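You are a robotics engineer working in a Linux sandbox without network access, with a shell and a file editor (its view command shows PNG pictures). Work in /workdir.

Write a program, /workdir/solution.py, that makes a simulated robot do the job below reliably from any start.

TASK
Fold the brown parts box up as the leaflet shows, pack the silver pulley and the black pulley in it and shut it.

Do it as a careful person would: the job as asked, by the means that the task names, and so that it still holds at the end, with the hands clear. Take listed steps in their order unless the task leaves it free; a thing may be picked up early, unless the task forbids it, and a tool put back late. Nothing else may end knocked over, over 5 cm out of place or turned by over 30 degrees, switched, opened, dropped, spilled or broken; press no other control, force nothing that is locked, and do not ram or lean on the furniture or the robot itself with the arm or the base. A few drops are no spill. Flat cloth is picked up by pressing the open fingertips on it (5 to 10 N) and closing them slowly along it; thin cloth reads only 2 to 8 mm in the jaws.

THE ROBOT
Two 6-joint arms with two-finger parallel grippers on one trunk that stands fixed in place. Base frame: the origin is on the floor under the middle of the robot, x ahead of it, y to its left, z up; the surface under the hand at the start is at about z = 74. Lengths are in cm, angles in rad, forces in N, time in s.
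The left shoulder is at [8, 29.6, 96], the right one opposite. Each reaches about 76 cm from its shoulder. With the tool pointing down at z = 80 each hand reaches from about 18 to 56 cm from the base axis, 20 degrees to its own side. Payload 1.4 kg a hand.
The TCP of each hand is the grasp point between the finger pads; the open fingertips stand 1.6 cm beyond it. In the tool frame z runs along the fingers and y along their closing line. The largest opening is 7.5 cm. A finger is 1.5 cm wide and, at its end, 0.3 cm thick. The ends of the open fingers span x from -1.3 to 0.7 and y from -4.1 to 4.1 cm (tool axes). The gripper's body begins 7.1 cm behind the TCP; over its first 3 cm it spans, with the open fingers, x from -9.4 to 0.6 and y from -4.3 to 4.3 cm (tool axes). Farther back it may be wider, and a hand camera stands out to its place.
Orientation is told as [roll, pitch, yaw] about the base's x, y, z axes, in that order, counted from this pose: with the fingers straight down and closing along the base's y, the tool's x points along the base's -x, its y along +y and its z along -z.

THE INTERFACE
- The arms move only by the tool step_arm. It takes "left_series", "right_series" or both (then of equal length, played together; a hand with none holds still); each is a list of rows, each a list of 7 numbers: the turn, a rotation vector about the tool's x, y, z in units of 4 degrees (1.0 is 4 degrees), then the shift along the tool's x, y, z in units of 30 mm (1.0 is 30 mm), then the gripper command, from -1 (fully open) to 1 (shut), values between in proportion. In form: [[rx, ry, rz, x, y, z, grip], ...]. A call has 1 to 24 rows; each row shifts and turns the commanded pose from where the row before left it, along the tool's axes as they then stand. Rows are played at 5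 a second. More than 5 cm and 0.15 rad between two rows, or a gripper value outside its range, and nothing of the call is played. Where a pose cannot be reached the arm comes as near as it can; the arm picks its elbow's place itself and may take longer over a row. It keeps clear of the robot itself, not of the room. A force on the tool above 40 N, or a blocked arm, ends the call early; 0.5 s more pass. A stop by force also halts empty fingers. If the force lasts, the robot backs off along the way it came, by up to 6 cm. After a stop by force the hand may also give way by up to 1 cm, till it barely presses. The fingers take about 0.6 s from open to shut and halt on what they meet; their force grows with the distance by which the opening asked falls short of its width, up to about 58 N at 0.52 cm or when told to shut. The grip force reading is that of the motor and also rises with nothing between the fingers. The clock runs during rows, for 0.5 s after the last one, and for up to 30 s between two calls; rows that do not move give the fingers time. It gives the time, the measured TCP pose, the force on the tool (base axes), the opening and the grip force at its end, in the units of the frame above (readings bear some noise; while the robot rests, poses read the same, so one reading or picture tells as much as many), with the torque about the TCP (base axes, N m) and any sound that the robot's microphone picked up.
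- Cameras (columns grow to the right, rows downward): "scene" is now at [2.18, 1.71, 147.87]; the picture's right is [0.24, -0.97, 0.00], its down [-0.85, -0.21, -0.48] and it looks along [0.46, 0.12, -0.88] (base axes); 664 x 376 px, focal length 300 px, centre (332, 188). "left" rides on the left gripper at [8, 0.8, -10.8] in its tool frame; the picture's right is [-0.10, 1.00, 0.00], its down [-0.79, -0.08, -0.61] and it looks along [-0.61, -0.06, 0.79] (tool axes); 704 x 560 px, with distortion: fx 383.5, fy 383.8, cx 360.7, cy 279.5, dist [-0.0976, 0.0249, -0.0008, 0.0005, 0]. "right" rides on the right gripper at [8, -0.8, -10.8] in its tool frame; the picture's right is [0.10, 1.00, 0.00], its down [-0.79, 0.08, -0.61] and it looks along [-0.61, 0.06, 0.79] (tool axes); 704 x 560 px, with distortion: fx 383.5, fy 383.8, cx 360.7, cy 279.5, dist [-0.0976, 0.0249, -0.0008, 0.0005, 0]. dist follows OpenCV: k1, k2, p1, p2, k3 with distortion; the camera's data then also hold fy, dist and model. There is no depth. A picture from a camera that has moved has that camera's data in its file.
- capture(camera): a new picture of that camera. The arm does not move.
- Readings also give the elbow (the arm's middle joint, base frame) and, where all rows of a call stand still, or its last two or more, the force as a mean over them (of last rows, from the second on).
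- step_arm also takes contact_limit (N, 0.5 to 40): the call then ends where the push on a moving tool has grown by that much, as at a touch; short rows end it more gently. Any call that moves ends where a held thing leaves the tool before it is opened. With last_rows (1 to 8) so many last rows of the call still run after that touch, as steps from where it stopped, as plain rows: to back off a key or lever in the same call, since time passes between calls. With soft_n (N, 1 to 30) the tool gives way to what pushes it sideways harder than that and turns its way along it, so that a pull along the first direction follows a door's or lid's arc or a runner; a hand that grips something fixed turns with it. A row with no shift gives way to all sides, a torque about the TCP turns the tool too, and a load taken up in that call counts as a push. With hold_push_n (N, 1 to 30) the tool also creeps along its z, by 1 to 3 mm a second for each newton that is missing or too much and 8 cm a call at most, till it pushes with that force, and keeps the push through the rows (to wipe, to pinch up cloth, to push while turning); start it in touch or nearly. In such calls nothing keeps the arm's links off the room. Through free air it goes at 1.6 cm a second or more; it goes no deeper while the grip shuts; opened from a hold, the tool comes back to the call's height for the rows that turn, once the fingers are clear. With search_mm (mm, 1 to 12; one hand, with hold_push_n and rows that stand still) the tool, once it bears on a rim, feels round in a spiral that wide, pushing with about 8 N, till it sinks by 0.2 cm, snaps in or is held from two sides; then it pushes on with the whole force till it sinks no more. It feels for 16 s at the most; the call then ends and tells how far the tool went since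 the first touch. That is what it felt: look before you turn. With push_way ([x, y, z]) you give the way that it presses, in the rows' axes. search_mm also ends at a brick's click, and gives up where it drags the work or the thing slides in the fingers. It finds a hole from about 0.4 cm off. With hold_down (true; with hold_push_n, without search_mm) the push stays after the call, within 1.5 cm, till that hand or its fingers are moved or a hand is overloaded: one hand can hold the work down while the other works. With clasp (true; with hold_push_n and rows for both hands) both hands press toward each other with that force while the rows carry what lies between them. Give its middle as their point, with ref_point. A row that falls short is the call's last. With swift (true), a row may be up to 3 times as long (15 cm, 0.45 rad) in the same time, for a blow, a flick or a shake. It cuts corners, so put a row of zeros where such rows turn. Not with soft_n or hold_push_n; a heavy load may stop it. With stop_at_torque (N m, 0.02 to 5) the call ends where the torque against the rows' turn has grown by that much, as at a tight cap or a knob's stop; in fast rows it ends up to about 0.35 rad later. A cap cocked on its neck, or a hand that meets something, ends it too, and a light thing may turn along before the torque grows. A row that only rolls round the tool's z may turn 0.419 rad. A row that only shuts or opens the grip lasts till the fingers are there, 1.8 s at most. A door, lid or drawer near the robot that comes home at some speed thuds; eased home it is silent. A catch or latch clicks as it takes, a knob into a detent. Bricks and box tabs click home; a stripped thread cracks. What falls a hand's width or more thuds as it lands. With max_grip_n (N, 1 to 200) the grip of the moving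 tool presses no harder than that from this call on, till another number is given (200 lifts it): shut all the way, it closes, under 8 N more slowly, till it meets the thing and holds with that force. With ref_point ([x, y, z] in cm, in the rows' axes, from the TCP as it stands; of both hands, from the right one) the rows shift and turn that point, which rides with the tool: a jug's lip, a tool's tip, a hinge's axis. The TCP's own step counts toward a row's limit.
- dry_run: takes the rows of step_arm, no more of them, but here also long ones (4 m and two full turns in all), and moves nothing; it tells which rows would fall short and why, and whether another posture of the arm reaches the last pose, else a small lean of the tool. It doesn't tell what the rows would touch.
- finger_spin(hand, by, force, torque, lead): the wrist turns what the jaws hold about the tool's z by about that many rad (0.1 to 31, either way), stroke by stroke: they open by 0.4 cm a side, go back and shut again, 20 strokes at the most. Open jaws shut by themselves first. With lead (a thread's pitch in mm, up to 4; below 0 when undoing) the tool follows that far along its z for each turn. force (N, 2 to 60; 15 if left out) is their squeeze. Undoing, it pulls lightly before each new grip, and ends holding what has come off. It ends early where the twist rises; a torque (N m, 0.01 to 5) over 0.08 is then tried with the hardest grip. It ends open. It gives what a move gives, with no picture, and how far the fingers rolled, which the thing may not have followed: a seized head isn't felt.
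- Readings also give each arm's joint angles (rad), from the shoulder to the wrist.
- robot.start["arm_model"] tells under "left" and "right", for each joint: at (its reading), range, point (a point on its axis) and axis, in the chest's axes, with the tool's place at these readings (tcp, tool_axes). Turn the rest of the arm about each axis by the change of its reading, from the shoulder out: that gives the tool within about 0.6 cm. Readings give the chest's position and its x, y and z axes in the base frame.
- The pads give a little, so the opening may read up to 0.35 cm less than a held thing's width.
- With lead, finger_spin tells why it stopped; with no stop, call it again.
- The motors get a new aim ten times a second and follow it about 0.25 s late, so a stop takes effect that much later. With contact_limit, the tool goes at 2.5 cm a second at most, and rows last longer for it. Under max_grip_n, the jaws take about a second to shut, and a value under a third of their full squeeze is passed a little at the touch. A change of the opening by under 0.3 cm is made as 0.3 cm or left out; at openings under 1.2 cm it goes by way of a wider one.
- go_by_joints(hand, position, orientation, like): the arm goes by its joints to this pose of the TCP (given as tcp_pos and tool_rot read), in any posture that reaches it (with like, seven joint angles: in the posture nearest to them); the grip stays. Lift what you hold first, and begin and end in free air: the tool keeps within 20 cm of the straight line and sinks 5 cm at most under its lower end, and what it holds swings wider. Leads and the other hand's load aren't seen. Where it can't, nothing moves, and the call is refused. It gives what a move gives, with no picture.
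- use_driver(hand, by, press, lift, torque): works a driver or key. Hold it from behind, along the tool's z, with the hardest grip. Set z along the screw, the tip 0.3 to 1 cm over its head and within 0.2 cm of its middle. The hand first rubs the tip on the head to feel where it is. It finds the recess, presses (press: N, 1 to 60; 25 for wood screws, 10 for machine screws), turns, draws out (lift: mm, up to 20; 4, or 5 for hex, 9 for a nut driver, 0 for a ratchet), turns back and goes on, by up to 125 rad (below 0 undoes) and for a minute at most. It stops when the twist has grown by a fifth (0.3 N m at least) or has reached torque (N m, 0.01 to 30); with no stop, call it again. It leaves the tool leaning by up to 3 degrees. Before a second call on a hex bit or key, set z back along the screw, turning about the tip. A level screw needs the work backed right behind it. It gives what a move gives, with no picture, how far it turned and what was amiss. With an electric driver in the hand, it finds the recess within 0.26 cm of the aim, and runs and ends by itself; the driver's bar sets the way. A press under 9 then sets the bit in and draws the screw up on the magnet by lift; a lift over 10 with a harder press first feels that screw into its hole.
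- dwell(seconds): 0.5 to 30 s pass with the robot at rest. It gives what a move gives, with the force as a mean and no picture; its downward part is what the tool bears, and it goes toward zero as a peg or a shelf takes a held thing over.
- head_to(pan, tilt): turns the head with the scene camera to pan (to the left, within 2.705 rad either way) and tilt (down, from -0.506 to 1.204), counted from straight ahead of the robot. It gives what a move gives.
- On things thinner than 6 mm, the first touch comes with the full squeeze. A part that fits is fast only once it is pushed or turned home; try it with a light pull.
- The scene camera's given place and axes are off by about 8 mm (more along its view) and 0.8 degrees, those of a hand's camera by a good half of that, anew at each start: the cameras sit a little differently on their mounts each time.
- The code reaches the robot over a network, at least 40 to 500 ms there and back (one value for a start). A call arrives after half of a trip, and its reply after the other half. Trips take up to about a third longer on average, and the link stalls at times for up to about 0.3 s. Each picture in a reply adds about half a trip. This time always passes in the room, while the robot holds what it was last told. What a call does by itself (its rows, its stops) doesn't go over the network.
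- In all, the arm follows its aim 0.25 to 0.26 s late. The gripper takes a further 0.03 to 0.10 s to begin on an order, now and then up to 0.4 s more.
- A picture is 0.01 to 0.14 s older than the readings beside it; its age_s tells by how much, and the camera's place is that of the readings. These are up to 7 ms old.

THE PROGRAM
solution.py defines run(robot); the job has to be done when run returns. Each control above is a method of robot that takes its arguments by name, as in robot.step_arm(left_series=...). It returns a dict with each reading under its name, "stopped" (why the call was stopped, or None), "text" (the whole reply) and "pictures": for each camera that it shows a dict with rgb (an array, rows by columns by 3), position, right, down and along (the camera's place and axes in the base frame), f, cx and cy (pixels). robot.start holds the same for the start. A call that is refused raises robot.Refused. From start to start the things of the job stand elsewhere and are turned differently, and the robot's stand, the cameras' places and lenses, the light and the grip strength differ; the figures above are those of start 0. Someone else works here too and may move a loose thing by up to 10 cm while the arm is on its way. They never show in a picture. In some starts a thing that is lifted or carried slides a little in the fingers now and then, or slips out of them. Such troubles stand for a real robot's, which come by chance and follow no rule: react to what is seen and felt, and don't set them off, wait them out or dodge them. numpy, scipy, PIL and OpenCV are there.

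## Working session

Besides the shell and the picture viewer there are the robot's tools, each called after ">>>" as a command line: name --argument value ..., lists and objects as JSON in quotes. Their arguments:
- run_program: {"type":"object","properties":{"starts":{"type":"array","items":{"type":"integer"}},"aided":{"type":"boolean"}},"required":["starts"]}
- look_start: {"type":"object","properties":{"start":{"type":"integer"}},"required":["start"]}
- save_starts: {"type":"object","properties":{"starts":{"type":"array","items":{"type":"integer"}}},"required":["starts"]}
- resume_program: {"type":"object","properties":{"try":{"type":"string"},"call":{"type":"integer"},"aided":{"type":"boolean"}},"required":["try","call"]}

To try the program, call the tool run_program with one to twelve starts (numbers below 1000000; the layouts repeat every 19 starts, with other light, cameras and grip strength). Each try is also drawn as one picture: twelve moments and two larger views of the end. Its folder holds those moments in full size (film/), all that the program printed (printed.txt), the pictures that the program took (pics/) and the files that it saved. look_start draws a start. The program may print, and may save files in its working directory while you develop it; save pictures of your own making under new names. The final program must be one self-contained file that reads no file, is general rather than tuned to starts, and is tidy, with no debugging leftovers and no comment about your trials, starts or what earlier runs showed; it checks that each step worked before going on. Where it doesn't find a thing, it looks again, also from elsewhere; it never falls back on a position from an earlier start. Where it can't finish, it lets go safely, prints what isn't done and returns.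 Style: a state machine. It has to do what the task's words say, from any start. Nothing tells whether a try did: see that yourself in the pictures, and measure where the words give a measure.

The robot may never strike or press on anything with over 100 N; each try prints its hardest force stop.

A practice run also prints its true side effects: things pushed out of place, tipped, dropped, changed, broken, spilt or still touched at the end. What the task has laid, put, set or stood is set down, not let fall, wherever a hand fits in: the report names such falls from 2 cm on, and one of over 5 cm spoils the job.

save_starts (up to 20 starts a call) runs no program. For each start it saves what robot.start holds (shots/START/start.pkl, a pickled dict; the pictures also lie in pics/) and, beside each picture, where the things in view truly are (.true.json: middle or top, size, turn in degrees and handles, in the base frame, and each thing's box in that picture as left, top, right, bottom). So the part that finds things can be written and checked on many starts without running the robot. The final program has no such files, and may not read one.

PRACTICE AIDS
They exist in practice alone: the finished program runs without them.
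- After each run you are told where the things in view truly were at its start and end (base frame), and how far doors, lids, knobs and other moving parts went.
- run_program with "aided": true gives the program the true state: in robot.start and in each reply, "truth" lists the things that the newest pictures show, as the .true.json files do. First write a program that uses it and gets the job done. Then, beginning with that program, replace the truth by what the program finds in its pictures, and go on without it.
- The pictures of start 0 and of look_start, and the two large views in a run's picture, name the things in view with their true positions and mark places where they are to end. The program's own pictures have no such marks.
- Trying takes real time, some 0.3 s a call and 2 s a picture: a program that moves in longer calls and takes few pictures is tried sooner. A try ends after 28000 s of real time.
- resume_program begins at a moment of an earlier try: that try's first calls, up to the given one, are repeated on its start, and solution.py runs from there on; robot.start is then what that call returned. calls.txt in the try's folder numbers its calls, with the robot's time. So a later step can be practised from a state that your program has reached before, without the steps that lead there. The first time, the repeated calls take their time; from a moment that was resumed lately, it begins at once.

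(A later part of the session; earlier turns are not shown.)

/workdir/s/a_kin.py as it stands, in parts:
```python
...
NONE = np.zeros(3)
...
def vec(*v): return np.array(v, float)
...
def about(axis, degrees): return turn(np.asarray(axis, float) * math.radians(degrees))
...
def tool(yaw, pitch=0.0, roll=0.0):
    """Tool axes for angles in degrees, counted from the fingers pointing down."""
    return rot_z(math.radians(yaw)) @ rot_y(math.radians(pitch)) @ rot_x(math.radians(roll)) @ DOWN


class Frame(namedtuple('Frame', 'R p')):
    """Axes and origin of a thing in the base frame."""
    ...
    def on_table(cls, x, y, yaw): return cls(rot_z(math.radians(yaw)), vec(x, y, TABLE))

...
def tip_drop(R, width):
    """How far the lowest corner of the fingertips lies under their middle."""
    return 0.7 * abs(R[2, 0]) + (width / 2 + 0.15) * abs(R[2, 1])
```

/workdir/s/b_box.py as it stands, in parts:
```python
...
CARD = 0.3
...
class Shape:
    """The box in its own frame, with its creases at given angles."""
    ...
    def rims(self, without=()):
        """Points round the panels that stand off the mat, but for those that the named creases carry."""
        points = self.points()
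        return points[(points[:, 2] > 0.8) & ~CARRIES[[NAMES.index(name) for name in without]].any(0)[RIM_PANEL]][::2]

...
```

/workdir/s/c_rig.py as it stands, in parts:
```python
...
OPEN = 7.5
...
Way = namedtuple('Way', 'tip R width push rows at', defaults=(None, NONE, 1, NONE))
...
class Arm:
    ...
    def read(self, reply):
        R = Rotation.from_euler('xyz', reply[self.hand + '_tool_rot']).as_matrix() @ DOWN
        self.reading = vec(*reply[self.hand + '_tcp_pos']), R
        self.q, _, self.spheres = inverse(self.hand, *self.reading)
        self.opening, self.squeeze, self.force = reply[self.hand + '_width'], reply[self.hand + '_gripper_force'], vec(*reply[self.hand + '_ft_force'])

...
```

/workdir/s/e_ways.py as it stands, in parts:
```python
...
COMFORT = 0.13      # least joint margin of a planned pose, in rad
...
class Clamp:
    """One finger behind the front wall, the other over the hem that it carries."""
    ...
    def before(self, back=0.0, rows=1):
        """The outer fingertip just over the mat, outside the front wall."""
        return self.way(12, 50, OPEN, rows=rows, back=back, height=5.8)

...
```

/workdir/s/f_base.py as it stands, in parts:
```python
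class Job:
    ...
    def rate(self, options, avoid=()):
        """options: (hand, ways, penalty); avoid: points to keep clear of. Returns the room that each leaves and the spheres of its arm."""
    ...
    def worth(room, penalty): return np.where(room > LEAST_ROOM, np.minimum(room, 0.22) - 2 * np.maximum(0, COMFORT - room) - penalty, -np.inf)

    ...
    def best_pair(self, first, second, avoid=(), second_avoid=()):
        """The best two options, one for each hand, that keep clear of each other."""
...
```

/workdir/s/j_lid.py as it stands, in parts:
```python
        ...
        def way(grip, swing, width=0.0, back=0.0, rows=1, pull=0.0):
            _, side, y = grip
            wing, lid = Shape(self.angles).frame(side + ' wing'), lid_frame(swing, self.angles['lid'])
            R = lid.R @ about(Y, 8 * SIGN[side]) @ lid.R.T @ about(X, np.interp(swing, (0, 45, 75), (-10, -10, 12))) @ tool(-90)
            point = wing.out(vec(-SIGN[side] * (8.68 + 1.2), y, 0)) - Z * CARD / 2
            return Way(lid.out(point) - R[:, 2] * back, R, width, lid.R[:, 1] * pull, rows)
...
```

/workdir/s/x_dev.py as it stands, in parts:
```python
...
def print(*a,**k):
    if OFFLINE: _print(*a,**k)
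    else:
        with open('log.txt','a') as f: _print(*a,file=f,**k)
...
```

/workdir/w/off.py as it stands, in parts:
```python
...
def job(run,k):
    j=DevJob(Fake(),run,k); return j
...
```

View /workdir/w/a.png

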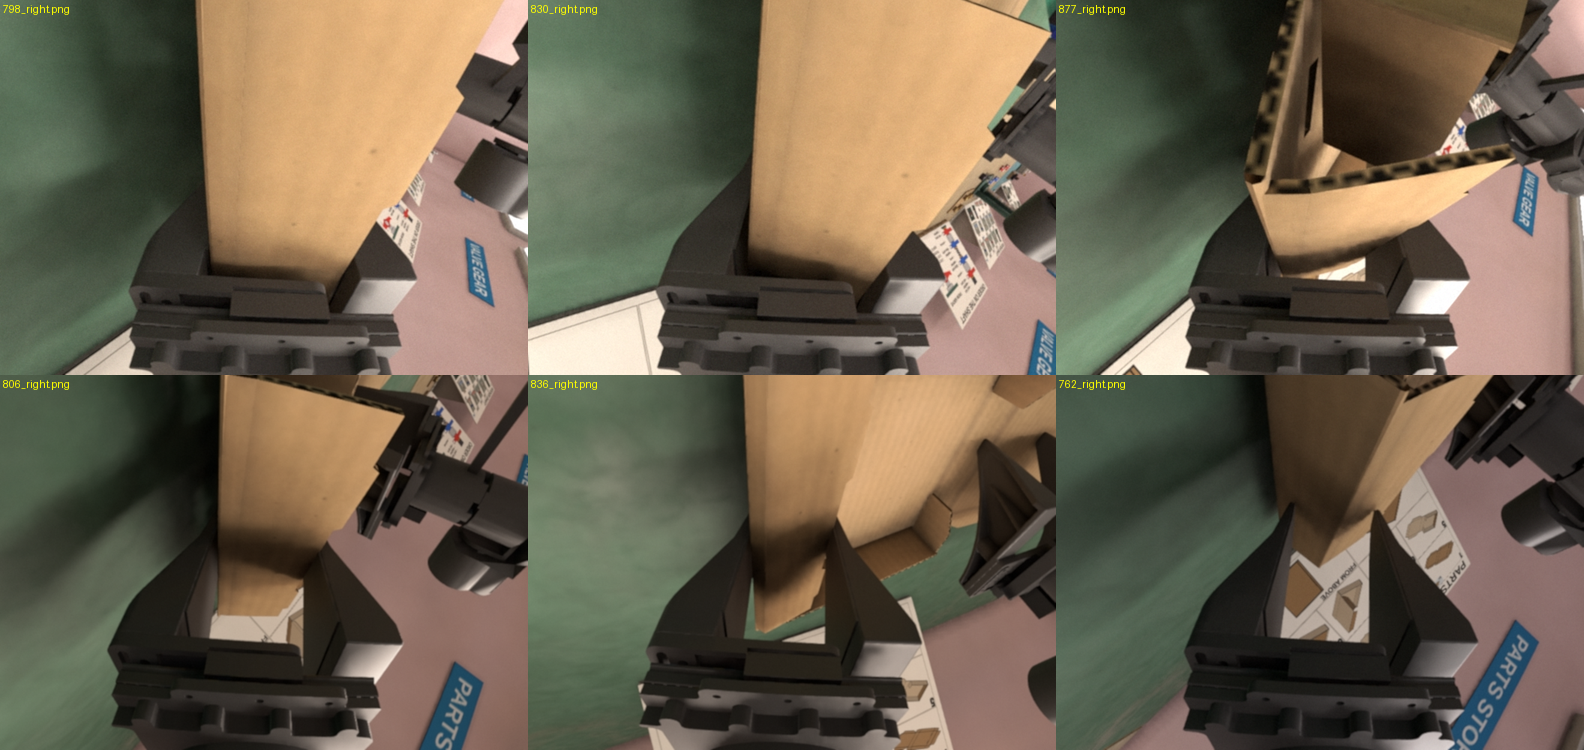

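```bash
cd /workdir; grep -n -A12 "^def rooms_between\|^def upright_tools\|^def tool(" s/*.py | cut -d- -f3- | cut -c1-200 | head -60; grep -n "STIFFNESS =\|LEAST_ROOM\b.*=\|COMFORT" s/*.py | head -4; cat > /tmp/b.py <<'E'
exec(open('/workdir/w/off.py').read())
import itertools
for run,k in (('212_start92',734),('212_start92',811),('212_start79',702),('212_start81',742),('212_start90',647)):
    j=job(run,k); print(run,j.box.p,j.box.yaw)
    clamps = [Clamp(hand, yaw, pitch, x) for hand in ['right'] for yaw in (0, 180) for pitch in (-30, -20, -10, 0, 12, 24) for x in (-5, -2.5, 0, 2.5, 5)]
    pressing = j.worth(j.rate([(c.hand, [c.way(90, lean, 1, back=-4) for lean in (0, -22)], 0.0) for c in clamps])[0], 0.0)
    options = [(c.hand, [c.before(5), c.way(90, 50, 5), c.way(100, 0, OPEN), c.way(90, 0, 1)], max(0, COMFORT - worth) + 0.002 * abs(c.x)) for c, worth in zip(clamps, pressing)]
    for y in (4,6,7,8,9,10,11,15):
        out=[]
        for yaws in ((0,180),(30,150,210,330),(90,270)):
            holds=[('left',[Way(vec(0,y, CARD + tip_drop(R, OPEN)) + off, R, OPEN) for off in (-8 * R[:, 2], NONE, -3 * Z, -4 * R[:, 2])], 0.001 * abs(pitch),) for yaw in yaws for pitch in (-28,-14,0,12,24) for R in [tool(yaw,pitch)]]
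            w,c=j.best_pair(options,holds,(),Shape(j.angles).rims())
            out.append('%.2f %s'%(w,c and (list(itertools.product(yaws,(-28,-14,0,12,24)))[c[1]],clamps[c[0]].x)))
        print(' ',y,out)
E
python3 /tmp/b.py
```

```text
s/a_kin.py:32:def tool(yaw, pitch=0.0, roll=0.0):
    """Tool axes for angles in degrees, counted from the fingers pointing down."""
    return rot_z(math.radians(yaw)) @ rot_y(math.radians(pitch)) @ rot_x(math.radians(roll)) @ DOWN


class Frame(namedtuple('Frame', 'R p')):
    """Axes and origin of a thing in the base frame."""

    @classmethod
    def on_table(cls, x, y, yaw): return cls(rot_z(math.radians(yaw)), vec(x, y, TABLE))

    @property
    def yaw(self): return math.degrees(math.atan2(self.R[1, 0], self.R[0, 0]))

s/a_kin.py:124:def rooms_between(arm, others):
    """The room that an arm leaves to each of several others; any of them may take a number of postures."""
    distance = cdist(arm.reshape(-1, 3), others.reshape(-1, 3)).reshape(-1, len(RADII), others.size // 3).min(0) - RADII[:, None]
    return (distance.min(0).reshape(len(others), -1, len(RADII)) - RADII).min((1, 2)) / 20 - 0.18


def gap_to_hand(points, tips, R, widths):
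    """Least clearance between some points and the fingers and body of a hand, for an array of poses."""
    x, y, z = np.moveaxis(np.einsum('...ji,...nj->...ni', R, points - tips[..., None, :]), -1, 0)
    aside = np.abs(y) - widths[..., None] / 2
    finger = np.max([z, x - 0.85, (-x - 0.75 + 0.8 * z) / 1.28, -aside, aside - 0.3 + 0.2 * z, -z - 9], 0)
    return np.minimum(finger, np.max([z + 8.9, x - 1, -x - 9.2, np.abs(y) - 4.9], 0)).min(-1)


s/e_ways.py:193:def upright_tools(leans=(0, 14, 27)):
    """Tool axes all round, upright and leaning every way, with the lean of each."""
    return [(about(rot_z(math.radians(way)) @ X, lean) @ tool(yaw), lean) for yaw in range(0, 360, 30)
            for lean in leans for way in range(0, 360 if lean else 1, 45)]


s/a_kin.py:64:STIFFNESS = vec(80, 80, 80, 10, 10, 10)         # N m per rad
s/e_ways.py:4:COMFORT = 0.13      # least joint margin of a planned pose, in rad
s/e_ways.py:5:LEAST_ROOM = 0.04
s/f_base.py:70:    def worth(room, penalty): return np.where(room > LEAST_ROOM, np.minimum(room, 0.22) - 2 * np.maximum(0, COMFORT - room) - penalty, -np.inf)
212_start92 [34.44 10.21 74.1 ] 19.7311861443748
  4 ['-inf None', '-inf None', '-inf None']
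  6 ['-inf None', '-inf None', '-inf None']
  7 ['-inf None', '-inf None', '-inf None']
  8 ['-inf None', '-inf None', '-0.17 ((270, -28), 2.5)']
  9 ['-inf None', '-0.16 ((30, 12), -2.5)', '-0.03 ((270, -28), 2.5)']
  10 ['-inf None', '-inf None', '0.10 ((270, -28), 2.5)']
  11 ['-0.08 ((0, 24), -2.5)', '0.12 ((30, 24), 2.5)', '0.15 ((270, -28), 2.5)']
  15 ['0.17 ((0, 24), -2.5)', '0.20 ((30, 12), 0)', '0.12 ((270, -14), 2.5)']
212_start92 [32.65 15.12 73.64] 20.521924889746952
  4 ['-inf None', '-inf None', '-inf None']
  6 ['-inf None', '-inf None', '-inf None']
  7 ['-inf None', '-inf None', '-inf None']
  8 ['-inf None', '-inf None', '-inf None']
  9 ['-inf None', '-inf None', '-0.16 ((270, -28), 2.5)']
  10 ['-inf None', '-inf None', '-inf None']
  11 ['-inf None', '0.04 ((30, 24), 5)', '-inf None']
  15 ['0.15 ((0, 24), 2.5)', '0.19 ((30, 24), 2.5)', '-inf None']
212_start79 [39.11 11.3  74.04] 4.319161010477851
  4 ['-inf None', '-inf None', '-inf None']
  6 ['-inf None', '-inf None', '-inf None']
  7 ['-inf None', '-inf None', '-inf None']
  8 ['-inf None', '-0.10 ((330, 12), -5)', '-0.06 ((270, -28), -5)']
  9 ['-inf None', '-0.05 ((330, 12), -5)', '0.08 ((270, -28), -5)']
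  10 ['-0.10 ((0, 12), -5)', '-0.01 ((330, 12), -5)', '0.14 ((270, -28), -5)']
  11 ['0.05 ((0, 12), -5)', '0.04 ((330, 12), -5)', '0.18 ((270, -28), -5)']
  15 ['0.21 ((0, 0), -2.5)', '0.21 ((30, 0), 2.5)', '0.19 ((270, -28), 0)']
212_start81 [40.27  7.9  74.12] 3.5452003712968208
  4 ['-inf None', '-inf None', '-inf None']
  6 ['-inf None', '-inf None', '-inf None']
  7 ['-inf None', '-inf None', '-inf None']
  8 ['-inf None', '-0.11 ((330, 12), -2.5)', '-0.06 ((270, -28), -2.5)']
  9 ['-inf None', '-0.05 ((330, 12), -2.5)', '0.06 ((270, -28), -2.5)']
  10 ['-0.11 ((0, 12), -2.5)', '-0.01 ((330, 12), -2.5)', '0.10 ((270, -28), 0)']
  11 ['0.04 ((0, 12), -2.5)', '0.04 ((330, 12), -2.5)', '0.15 ((270, -28), 0)']
  15 ['0.22 ((0, 0), 0)', '0.21 ((30, 0), 5)', '0.20 ((90, 24), 0)']
212_start90 [44.41  9.47 73.63] 1.7243402497900446
  4 ['-inf None', '-inf None', '-inf None']
  6 ['-inf None', '-inf None', '-inf None']
  7 ['-inf None', '-inf None', '-inf None']
  8 ['-inf None', '-inf None', '-0.08 ((270, -28), -5)']
  9 ['-inf None', '-0.15 ((330, 12), -5)', '0.06 ((270, -28), -5)']
  10 ['-0.11 ((0, 12), -5)', '-0.09 ((330, 12), -5)', '0.11 ((270, -28), -5)']
  11 ['0.03 ((0, 12), -5)', '-0.03 ((330, 12), -5)', '0.18 ((270, -28), -5)']
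  15 ['0.21 ((0, 0), -2.5)', '0.21 ((30, 0), 5)', '0.19 ((270, -28), 0)']
```

```bash
cd /workdir; cat > /tmp/b.py <<'E'
exec(open('/workdir/w/off.py').read())
import itertools
for run,k in (('212_start92',734),('212_start79',702),('212_start81',742),('212_start90',647),(None,(37,8,0)),(None,(37,3,0)),(None,(41,3,0))):
    if run: j=job(run,k)
    else: j.box=Frame.on_table(*k)
    print(run,j.box.p,j.box.yaw)
    clamps = [Clamp(hand, yaw, pitch, x) for hand in ['right'] for yaw in (0, 180) for pitch in (-30, -20, -10, 0, 12, 24) for x in (-5, -2.5, 0, 2.5, 5)]
    pressing = j.worth(j.rate([(c.hand, [c.way(90, lean, 1, back=-4) for lean in (0, -22)], 0.0) for c in clamps])[0], 0.0)
    options = [(c.hand, [c.before(5), c.way(90, 50, 5), c.way(100, 0, OPEN), c.way(90, 0, 1)], max(0, COMFORT - worth) + 0.01 * abs(c.x)) for c, worth in zip(clamps, pressing)]
    for y in (4.5,5.5,6.5):
        out=[]
        for lean in (15,22,30,38):
            P=list(itertools.product(range(0,360,30),(-15,0,15),(-2,0,2)))
            holds=[('left',[Way(vec(x,y, CARD + tip_drop(R, 0)) + off, R, 0.) for off in (-8 * R[:, 2], NONE, -2 * Z)], 0.002 * abs(side),) for yaw,side,x in P for R in [about(X,-lean)@about(Y,side)@tool(yaw)]]
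            w,c=j.best_pair(options,holds,(),Shape(j.angles).rims())
            out.append('%.2f %s'%(w,c and (P[c[1]],clamps[c[0]].x)))
        print(' ',y,out)
print((about(X,-30)@tool(0))[:,2])
E
python3 /tmp/b.py; sed -n 60,122p s/a_kin.py; grep -n -A6 "^def tip_drop" s/*.py
```

```text
212_start92 [34.44 10.21 74.1 ] 19.7311861443748
  4.5 ['-inf None', '-inf None', '-0.14 ((30, 0, 0), 0)', '0.08 ((60, 0, -2), 0)']
  5.5 ['-inf None', '-0.33 ((30, 15, -2), -5)', '-0.08 ((60, 0, -2), 0)', '0.15 ((60, 0, -2), 0)']
  6.5 ['-inf None', '-0.00 ((30, 0, 2), 0)', '0.13 ((30, 0, 2), 0)', '0.17 ((60, 0, 0), 2.5)']
212_start79 [39.11 11.3  74.04] 4.319161010477851
  4.5 ['0.08 ((90, 15, 2), -5)', '0.10 ((330, 15, 2), -5)', '0.14 ((330, 15, 2), -5)', '0.14 ((0, 0, 0), -5)']
  5.5 ['0.09 ((330, 15, 2), -5)', '0.13 ((330, 15, 2), -5)', '0.14 ((0, 0, 0), -5)', '0.17 ((0, 0, 0), -5)']
  6.5 ['0.11 ((330, 15, 2), -5)', '0.11 ((0, 15, -2), -5)', '0.17 ((0, 0, 0), -5)', '0.21 ((30, 0, 0), 0)']
212_start81 [40.27  7.9  74.12] 3.5452003712968208
  4.5 ['0.04 ((90, 15, 2), -2.5)', '0.06 ((330, 15, 2), -5)', '0.10 ((330, 15, 2), -2.5)', '0.13 ((330, 15, 2), 0)']
  5.5 ['0.06 ((330, 15, 2), -5)', '0.09 ((330, 15, 2), -2.5)', '0.12 ((330, 15, 2), 0)', '0.16 ((30, 0, 0), 0)']
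  6.5 ['0.09 ((330, 15, 2), -2.5)', '0.10 ((0, 0, 0), -2.5)', '0.14 ((30, 0, 0), 0)', '0.19 ((30, 0, 0), 0)']
212_start90 [44.41  9.47 73.63] 1.7243402497900446
  4.5 ['0.05 ((90, 15, 2), -5)', '0.06 ((90, 15, 2), -5)', '0.10 ((0, 0, 0), -5)', '0.13 ((0, 0, 0), -5)']
  5.5 ['0.05 ((90, 15, 2), -5)', '0.07 ((0, 0, 2), -2.5)', '0.12 ((0, 0, 0), -5)', '0.15 ((30, 0, 0), 0)']
  6.5 ['0.06 ((90, 15, 2), -5)', '0.11 ((0, 0, 0), -5)', '0.15 ((0, 0, 0), -5)', '0.19 ((30, 0, 0), 0)']
None [37.  8. 74.] 0.0
  4.5 ['-0.35 ((30, -15, -2), 5)', '-0.02 ((0, 15, 2), -2.5)', '-0.09 ((30, 0, 0), 0)', '0.08 ((60, 0, -2), 0)']
  5.5 ['-0.10 ((0, 15, 2), 0)', '-0.10 ((0, 15, 2), 0)', '0.02 ((30, 0, 0), 0)', '0.16 ((60, 0, -2), 0)']
  6.5 ['-0.12 ((0, 15, 0), -5)', '-0.04 ((30, -15, 2), 0)', '0.13 ((30, 0, 0), 0)', '0.19 ((60, 0, -2), 0)']
None [37.  3. 74.] 0.0
  4.5 ['-0.13 ((30, -15, -2), 5)', '-0.02 ((0, 15, 2), -2.5)', '-0.01 ((30, -15, -2), 5)', '0.10 ((60, 0, 0), 0)']
  5.5 ['-0.06 ((30, -15, -2), 5)', '-0.03 ((30, -15, -2), 5)', '0.06 ((0, -15, -2), 5)', '0.16 ((60, 0, -2), 0)']
  6.5 ['-0.03 ((30, -15, -2), 5)', '0.04 ((30, -15, -2), 5)', '0.13 ((30, 0, 0), 0)', '0.19 ((60, 0, -2), 0)']
None [41.  3. 74.] 0.0
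  4.5 ['0.05 ((90, 15, 2), -5)', '0.07 ((330, 15, 2), -5)', '0.11 ((330, 15, 2), -5)', '0.13 ((0, 0, 0), -5)']
  5.5 ['0.05 ((90, 15, 2), -5)', '0.10 ((330, 15, 2), -5)', '0.12 ((330, 15, 2), -5)', '0.16 ((60, 0, -2), 0)']
  6.5 ['0.06 ((90, 15, 2), -5)', '0.11 ((0, 0, 0), -5)', '0.15 ((0, 0, 0), -5)', '0.19 ((60, 0, -2), 0)']
[ 0.   -0.5  -0.87]
SIGN = {'left': 1, 'right': -1}
OTHER = {'left': 'right', 'right': 'left'}
LOWEST = vec(-2.583, -1.536, 0.035, -1.536, 0.035, -2.059)
HIGHEST = vec(3.019, 2.059, 3.054, 1.536, 3.107, 2.059)
STIFFNESS = vec(80, 80, 80, 10, 10, 10)         # N m per rad
UPPER_ARM, FOREARM, ELBOW_BEND, WRIST = 26.4, math.hypot(24.5, 6), math.atan2(6, 24.5), 7.4
FLANGE_TO_TCP = vec(-4.4, 0, -16.63)
TIP = vec(-0.27, 0, 1.82)                       # end of the fingers in the tool frame
APEX = vec(0.52, 0, 1.5)                        # the corner of a fingertip that the hand camera sees
# Spheres (x, y, z, radius; tool frame) round a hand, and the radii along the forearm and wrist.
HAND = np.array([[-.4, 1, -.39, 1.19], [-4.47, 1.73, -5.44, 1.03], [-2.13, 4.88, -6.69, 1.34], [-6.83, 4.81, -9.3, .3],
                 [-6.24, 1.21, -17.13, 5.43], [9.8, 1.2, -11.6, 1.7], [2.35, .47, -12.92, 1.4]])
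HAND = np.r_[HAND, HAND * [1, -1, 1, 1]]
RADII = np.r_[HAND[:, 3], 5, 4.5, 4, 4, 4, 4.09, 3.37, 3.43]
BULK = np.r_[HAND[:, 2] < -6, [True] * 8]       # the spheres that are not on the fingers


def shoulder(hand): return vec(6, 30 * SIGN[hand], 96)


def forward(hand, q):
    """TCP, tool axes and the Jacobian of the fingertips for six joint angles."""
    s = SIGN[hand]
    A = rot_z(-s * q[0])
    across, points = A[:, 1], [shoulder(hand), shoulder(hand) + 2 * A[:, 0]]
    for angle, link in ((q[1], (0, 0, UPPER_ARM)), (q[2] - math.pi / 2, (24.5, 0, 6)), (q[3] - math.pi / 2, (0, 0, -WRIST))):
        A = A @ rot_y(angle)
        points.append(points[-1] + A @ link)
    B = A @ rot_x(s * (q[4] - math.pi / 2)) @ rot_z(s * q[5])
    tcp, R = points[4] + B @ FLANGE_TO_TCP, B @ DOWN
    axes = np.array([-s * Z, across, across, across, s * A[:, 0], s * B[:, 2]])
    return tcp, R, np.c_[np.cross(axes, tcp + R @ TIP - np.array(points + points[4:])), axes].T


def inverse(hand, tcp, R):
    """Joint angles, their margin to the limits and the arm's spheres, for one pose or an array of poses."""
    s, A = SIGN[hand], R @ DOWN
    flange = tcp - A @ FLANGE_TO_TCP
    W = flange - shoulder(hand)
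    azimuth = np.arctan2(W[..., 1], W[..., 0])
    c, n = np.cos(azimuth), np.sin(azimuth)
    ahead = c[..., None] * A[..., 0, :] + n[..., None] * A[..., 1, :]
    aside = c[..., None] * A[..., 1, :] - n[..., None] * A[..., 0, :]
    tilt = np.arctan2(ahead[..., 2], A[..., 2, 2])
    r, z = np.hypot(W[..., 0], W[..., 1]) - 2 + WRIST * np.sin(tilt), W[..., 2] + WRIST * np.cos(tilt)
    span = np.hypot(r, z)
    bend = np.arccos(np.clip((span ** 2 - UPPER_ARM ** 2 - FOREARM ** 2) / (2 * UPPER_ARM * FOREARM), -1, 1))
    lift = np.arctan2(r, z) - np.arctan2(FOREARM * np.sin(bend), UPPER_ARM + FOREARM * np.cos(bend))
    q = np.stack([-s * azimuth, lift, bend + ELBOW_BEND, tilt - lift - bend - ELBOW_BEND + math.pi,
                  math.pi / 2 - s * np.arcsin(np.clip(aside[..., 2], -1, 1)), s * np.arctan2(aside[..., 0], aside[..., 1])], -1)
    margin = np.minimum(np.minimum(q - LOWEST, HIGHEST - q).min(-1), (UPPER_ARM + FOREARM - span) / 10)

    def point(r, z): return shoulder(hand) + np.stack([(r + 2) * c, (r + 2) * n, z], -1)
    elbow, wrist = point(UPPER_ARM * np.sin(lift), UPPER_ARM * np.cos(lift)), point(r, z)
    links = np.stack([elbow + t * (wrist - elbow) for t in np.linspace(0, 1, 6)] + [(wrist + flange) / 2, flange], -2)
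    return q, margin, np.concatenate([tcp[..., None, :] + np.einsum('...ij,kj->...ki', R, HAND[:, :3]), links], -2)


def gap_to_body(spheres):
    """Clearance to the plate that carries both arms."""
    dx, dz = spheres[..., 0] - 17.6, np.abs(spheres[..., 2] - 83.5) - 2.8
    return (np.hypot(np.maximum(dx, 0), np.maximum(dz, 0)) + np.minimum(np.maximum(dx, dz), 0) - RADII).min(-1)

s/a_kin.py:138:def tip_drop(R, width):
s/a_kin.py-139-    """How far the lowest corner of the fingertips lies under their middle."""
s/a_kin.py-140-    return 0.7 * abs(R[2, 0]) + (width / 2 + 0.15) * abs(R[2, 1])
s/a_kin.py-141-
```

```bash
cd /workdir; sed -n 1,190p s/h_fold.py; grep -B7 -A1 -h "NOTE \(187\|218\|587\) " runs/212_start79/log.txt | cut -c1-330; grep -B7 -A1 -h "NOTE \(242\|262\) " runs/212_start81/log.txt | cut -c1-330
```

```text
    # ---- folding

    def report(self, *names): print('  ' + ', '.join(f'{name} at {self.angles[name]:.0f} degrees' for name in names))

    def pinch_at(self, name):
        """The pinch that the arms take best, and which is unlike those that have just been tried in vain."""
        fold = FOLDS[name]
        kinds = list(product(SIGN, np.linspace(-fold.slack, fold.slack, 5), (0, 1), (-24, -12, -3, 4, 12, 22)))

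        def penalty(hand, along, _, pitch):
            # A little under 0, the fingers stand on the corners of their pads.
            return 0.008 * abs(pitch + 3) + 0.02 * (pitch > 0) + sum(0.02 * (kind[0] == hand) * ((kind[1] == along) + (kind[3] == pitch)) for kind in self.tried)
        avoid = Shape(self.angles).rims(without=[name])
        self.tried.append(kinds[self.pick([(kind[0], Pinch(fold, *kind).keys(self.angles[name] < 9), penalty(*kind)) for kind in kinds], 'the ' + name, avoid, 0.09)])
        pinch = Pinch(fold, *self.tried[-1])
        self.note('pinch', name, pinch.hand, pinch.point, math.degrees(math.asin(pinch.R[2, 0])))
        self.rig.park(OTHER[pinch.hand])
        return pinch

    def hover(self, hand, way, height=10, close_look=True):
        planned = self.box
        self.approach(hand, way, height)
        self.sense(hand if close_look else None)
        if apart(self.box, planned) > 2.5:
            raise Setback('the box has moved')

    def inspect(self, name):
        """Look along a panel from above, and find the angles of its crease and of those that it carries anew."""
        options = [(hand, [Pinch(FOLDS[name], hand, 0, flip, pitch).way(0, 6, lift=8)], 0.002 * abs(pitch)) for hand in SIGN for flip in (0, 1) for pitch in (-24, -12, 0, 12, 22)]
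        hand, ways, _ = options[self.pick(options, 'the ' + name, self.obstacles(), 0)]
        self.rig.park(OTHER[hand])
        self.approach(hand, ways[0])
        self.sense(hand, [(crease, -50 if crease in EARS else -1, 112) for crease in NAMES if CARRIES[NAMES.index(name), NAMES.index(crease)]])

    def reach_out(self, name):
        """How far beyond its crease a panel reaches, with what it carries."""
        shape, fold = Shape(self.angles), FOLDS[name]
        carried = CARRIES[NAMES.index(name)][RIM_PANEL] & ~np.isin(RIM_PANEL, [NAMES.index(ear) for ear in EARS]) & (np.abs(RIM[:, 1] + 16.7) > 0.15)
        return float(((shape.points()[carried, :2] - fold.point) @ fold.outward).max())

    def land(self, pinch, name, roll, wide, press):
        """Come down astride the panel and stand the inner finger on the card."""
        aside = pinch.out * np.clip(pinch.inset + self.reach_out(name) + 0.8 - wide, 0, 1.5)
        above = [pinch.way(-2.3, wide, lift=lift) for lift in (7, 1)]
        self.hover(pinch.hand, shifted(above[0], aside))
        self.steer(pinch.hand, [shifted(above[1], aside), pinch.way(-2.3, wide, lift=0.6, rows=2)], (1, 1, 0), 3, max_grip_n=200)
        self.move(pinch.hand, [pinch.way(-2.3, wide, 0, 2), pinch.way(roll, wide, press, 4)])

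    def leave_pinch(self, pinch, name, roll, width, press, also=()):
        wide = min(OPEN, max(6.3, width + 1))
        self.move(pinch.hand, [pinch.way(roll, width + 0.3, press, jaws=min(OPEN, width + 1)), pinch.way(roll, wide, press * 0.8, 2),
                               pinch.way(roll, wide, 0, 5), pinch.way(roll * 0.8, wide, lift=3.5), pinch.way(0, wide, lift=7)], max_grip_n=200)
        self.sense(pinch.hand, [(name, -1, 112), *also])

    def bite(self, name):
        """Take a flat panel by its cut edge and roll the hand, far enough for the panel to stay off the mat."""
        pinch, sprung = self.pinch_at(name), False
        hand, arm, length = pinch.hand, self.arms[pinch.hand], pinch.fold.length
        span, aside = min(7.4, length + 3.9), pinch.out * max(0, self.reach_out(name) - length - 0.2)
        pinch.inset = span - length - 0.9
        self.hover(hand, shifted(pinch.way(0, span, lift=7), aside))
        for gap in (0.9, 1.2, 0.6, 1.5, 0.8):
            pinch.inset, pinch.level = span - length - gap, pinch.level + 1.5 if sprung else 4
            self.steer(hand, [shifted(pinch.standing(0, span, lift=1.5), aside), pinch.standing(0, span, lift=1, rows=2)], tries=2, max_grip_n=200)
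            self.move(hand, [pinch.standing(0, span, rows=3), pinch.standing(0, span, 24, rows=4)])
            arm.trim = arm.trim + Z * np.clip((arm.actual()[0] - arm.goal[0])[2], -0.6, 0.6)
            roll, held = 0, False
            if sprung or self.feel_edge(pinch, span, length + pinch.inset - 1.1):
                roll, held = self.pry(pinch, span - gap if sprung else arm.opening)
            self.note('held', name, gap, float(pinch.level), roll)
            width = min(OPEN, arm.opening + 1.2)
            self.move(hand, [pinch.standing(roll, width, 12, rows=4), pinch.standing(roll, width, rows=4), pinch.standing(roll * 0.8, width, lift=2)], max_grip_n=200)
            if roll >= pinch.fold.roll and held:
                break
            sprung = roll >= 11
        self.move(hand, [pinch.way(0, span, lift=7)])
        self.sense(hand, [(name, -1, 50)])

    def feel_edge(self, pinch, span, narrow):
        """Lower the outer finger little by little till the closing jaws meet the edge. Then stand it on the mat,
        and roll back till the inner finger bears again. Tells whether the jaws hold the edge."""
        hand, arm = pinch.hand, self.arms[pinch.hand]
        for pinch.level in np.arange(1, -7, -1.3):
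            self.move(hand, [pinch.standing(0, width, 24, rows=rows) for width, rows in ((span, 2), (narrow, 3), (narrow, 2))], max_grip_n=12)
            if arm.squeeze > 8 and arm.opening > narrow + 0.3:
                break
        else:
            return False
        width, caught = arm.opening, pinch.level
        self.box = Frame(self.box.R, self.box.out(pinch.out * ((self.box.into(arm.actual()[0]) - self.prying(pinch, 0, width, None, 0, 0).tip) @ pinch.out)))
        self.move(hand, [self.prying(pinch, 0, width, width + 0.35, 27, 0)], max_grip_n=200)
        for i, pinch.level in enumerate(np.arange(min(caught - 4, -6), caught, 0.8)):
            narrow = width - 0.5 - 0.15 * min(i, 4)
            self.move(hand, [self.prying(pinch, 0, width, jaws, 29, 5) for jaws in (width + 0.35, narrow, narrow)], max_grip_n=22)
            self.note('catch', float(pinch.level), width, arm.opening, arm.squeeze)
            if arm.squeeze > 6:
                break
        return True

    def prying(self, pinch, roll, width, jaws, press, draw):
        """The inner finger pressed on the card and the edge on the outer fingertip, drawn inward as hard as the wrist bears."""
        arm, width = self.arms[pinch.hand], width + 0.1
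        pinch.inset = width * cosd(roll) - math.sqrt(pinch.fold.length ** 2 - (width * sind(roll)) ** 2)
        ways = [pinch.standing(roll, width, press, pull, 3, jaws) for pull in range(draw, -1, -1)]
        return next((way for way in ways if np.abs(arm.give(arm.q, self.box.R @ way.push, self.box.R @ way.at))[3:].max() < 0.85 * MOST_GIVE[3]), ways[-1])

    def pry(self, pinch, width):
        """Roll the squeezing hand step by step, with pauses in which the crease sets. Tells how far the edge came along."""
        hand, arm, squeeze, reached = pinch.hand, self.arms[pinch.hand], 27, 0
        jaws, least = min(arm.width, width), pinch.fold.roll
        for roll in [roll for roll in (1, 2, 4.5, 8, 11, 14, 17.5, 21, 24, 27, 30, 33) if roll <= least + 6]:
            before, jaws = min(width, arm.opening), jaws if min(width, arm.opening) > jaws + 0.45 else min(width, arm.opening) - 0.7
            squeeze = min(squeeze, np.interp(roll, (8, 14), (27, 13)))
            self.move(hand, [self.prying(pinch, roll, before, jaws, 29, 8 if roll < 20 else 4)], max_grip_n=float(squeeze))
            self.note('pry', roll, arm.opening - pinch.fold.length, arm.squeeze, arm.force[2], true_text(self.r))
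            if roll > 2 and arm.squeeze < 3:
                return reached, False
            if roll > 1 and arm.opening < before - 0.25:
                squeeze = min(squeeze, max(arm.squeeze + 3, 16))
            reached = roll
            if roll >= least and arm.opening < pinch.fold.length + 0.8:
                break
            if roll == 11:
                self.rig.wait(5)
        self.rig.wait(8)
        return reached, True

    def lift(self, name, angle):
        """Bend up a panel that is too low to slide along a finger. Its edge sticks to the outer pad, and the jaws close
        faster than it comes, so that the slipping inner finger keeps up the squeeze."""
        pinch, now, press = self.pinch_at(name), self.angles[name], 25
        hand, arm, reach, (out, height) = pinch.hand, self.arms[pinch.hand], self.reach_out(name), pinch.edge(now)
        pinch.inset = 6.9 - reach
        self.land(pinch, name, -1, OPEN, press)
        for roll in (-1, 3):
            self.move(hand, [pinch.way(roll, min(arm.opening, pinch.inset + out), press, rows, pinch.inset + out - 2) for rows in (4, 2)], max_grip_n=11)
        height, arm.width, ways = height + 0.25, arm.opening, []
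        now, inset = pinch.holding(roll, arm.opening + 0.2, height), pinch.inset
        self.note('holding', now, pinch.inset, height)
        for share in np.linspace(0.08, 1, 12):
            pinch.inset = max(0.3, inset - 1.2 * share)
            roll, width = pinch.touching(now + share * (angle - now), height)
            ways.append(pinch.way(min(roll, ROLL), width - 0.2, press))
        self.move(hand, ways, max_grip_n=30)
        self.rig.wait(12)
        self.note('held', name, self.arms[hand].opening, self.arms[hand].squeeze)
        self.leave_pinch(pinch, name, min(roll, ROLL), width, press)

    def bend(self, name, angle):
        """Bend a steep panel over to that angle and hold it there, so that the crease sets."""
        pinch, now, press = self.pinch_at(name), min(self.angles[name], 88), 25
        hand, reach, height = pinch.hand, max(self.reach_out(name), 0.3), pinch.edge(now)[1] - 0.4
        pinch.inset = np.clip(6.9 - reach, 0.9, 5.3)
        self.land(pinch, name, 3, min(OPEN, pinch.inset + reach + 1), press)
        short = pinch.fingertip_short()
        bears = pinch.fold.load and short < 1 and angle > 140
        steps = pinch.course(now, height, min(angle, 140) if bears or short >= 1 else angle)
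        for stage in np.array_split(steps, 4):
            self.move(hand, [pinch.way(roll, width, press, 2) for roll, width in stage], max_grip_n=200)
        roll, width = steps[-1]
        if bears:
            load = pinch.fold.load + 3 * min(len(self.tried) - 1, 2)
            self.move(hand, [pinch.bearing(140 + share * (angle - 140), short, roll * (1 - 0.8 * share), width + 0.5 * share, -load * (Z + 0.2 * pinch.out), 3)
                             for share in (0.2, 0.4, 0.6, 0.8, 1, 1)])
        self.rig.wait(15)
        self.note('held', name, self.arms[hand].opening, self.arms[hand].squeeze)
        self.move(hand, [pinch.way(roll, width + 0.3, press, 10 if bears else 1)])
        ears = [ear for ear in EARS if bears and ear.startswith(name[:4])]
        self.angles.update(dict.fromkeys(ears, -22))
        self.leave_pinch(pinch, name, roll, width, press, [(ear, -50, 5) for ear in ears])

    def crease(self, name, goal, most):
        """Work on a panel till it stays at the goal angle, bending it no farther than `most`."""
        for _ in range(10):
            before = self.angles[name]
            if before >= goal - 2.5 * min(len(self.tried), 3) * (before > 42):
                return self.tried.clear()
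            if before < 9:
                self.bite(name)
            elif before < 42:
                self.lift(name, min(most, 85))
            else:
                self.bend(name, most)
            if self.angles[name] > before + 4:
                self.tried.clear()
            self.report(name)
            self.mark(name)
        raise Setback(f'the {name} does not stay up')

    def fold_ear(self, name, goal=150):
179 pry 1 1.56 20.7 22.0  BNone 
180 pry 2 1.56 20.2 23.2  BNone 
181 pry 4.5 1.56 20.0 22.8  BNone 
182 pry 8 1.53 18.5 22.8  BNone 
183 pry 11 1.49 16.6 23.0  BNone 
185 pry 14 1.46 15.1 23.5  BNone 
186 pry 17.5 1.43 12.7 23.8  BNone 
   NOTE 187 stopped in row 3 (left hand): the arm was blocked (hand on something outside); the commanded pose is now the measured one (array([0.36, 0.8 , 1.63, 0.41, 1.69, 1.89]), array([0.38, 0.95, 1.73, 0.64, 1.76, 1.86]), array([ -2.06,   0.13, -29.  ]))
   LAG 187 left 0.131 [ 4. -1.  2.] [ -2.   0. -29.]
--
210 pry 1 1.53 20.0 22.5  BNone 
211 pry 2 1.16 13.9 21.7  BNone 
212 pry 4.5 1.13 13.2 22.1  BNone 
213 pry 8 1.1 14.2 22.5  BNone 
214 pry 11 1.06 14.2 23.7  BNone 
216 pry 14 1.03 12.5 24.8  BNone 
217 pry 17.5 0.96 9.4 22.9  BNone 
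   NOTE 218 stopped in row 3 (left hand): the arm was blocked (hand on something outside); the commanded pose is now the measured one (array([0.36, 0.8 , 1.63, 0.43, 1.7 , 1.91]), array([0.38, 0.95, 1.73, 0.66, 1.76, 1.87]), array([ -2.13,   0.14, -28.99]))
   LAG 218 left 0.140 [-2.  2.  2.] [ -2.   0. -29.]
--
579 pry 8 0.72 14.3 20.2  BNone 
580 pry 11 0.48 13.0 20.3  BNone 
582 pry 14 0.45 11.7 21.3  BNone 
583 pry 17.5 0.42 11.1 22.0  BNone 
584 pry 21 0.39 9.5 21.9  BNone 
585 pry 24 0.29 10.7 21.9  BNone 
586 pry 27 0.29 9.5 23.5  BNone 
   NOTE 587 stopped in row 3 (left hand): the arm was blocked (hand on something outside); the commanded pose is now the measured one (array([0.69, 0.83, 1.59, 0.26, 1.42, 0.88]), array([0.68, 0.97, 1.71, 0.48, 1.54, 0.83]), array([ -0.25,   0.82, -29.  ]))
   LAG 587 left 0.134 [ 1. -1. -1.] [ -0.   1. -29.]
234 pry 4.5 1.1 15.3 24.4  BNone 
235 pry 8 1.07 16.4 25.6  BNone 
236 pry 11 1.04 14.7 24.0  BNone 
238 pry 14 0.98 14.4 25.2  BNone 
239 pry 17.5 0.94 12.1 25.8  BNone 
240 pry 21 0.88 8.9 25.9  BNone 
241 pry 24 0.82 8.5 26.7  BNone 
   NOTE 242 stopped in row 3 (left hand): the arm was blocked (hand on something outside); the commanded pose is now the measured one (array([0.34, 0.76, 1.75, 0.28, 1.67, 1.81]), array([0.35, 0.92, 1.85, 0.49, 1.75, 1.77]), array([ -0.  ,   0.04, -29.  ]))
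   LAG 242 left 0.137 [-2.  1.  5.] [ -0.   0. -29.]
--
246 worth the left side 0.22 
  see 249 left None 204/0.89 260/0.78 LS=-1 LFE=0 LBE=13
249 worth the right side 0.2 
  see 252 left None 231/0.88 334/0.74 RS=19 RFE=-0 RBE=9
252 worth the right side 0.19 
252 pinch right side left [9.15 4.   0.3 ] -3.0 
261 holding 28.78 3.12 1.24 
   NOTE 262 stopped in row 8 (left hand): the force on the tool passed its limit at 40 N (the readings are from after the stop); the commanded pose is now the measured one
   LAG 262 left 0.400 [-1.  1. -0.] [  4.  -0. -25.]
```

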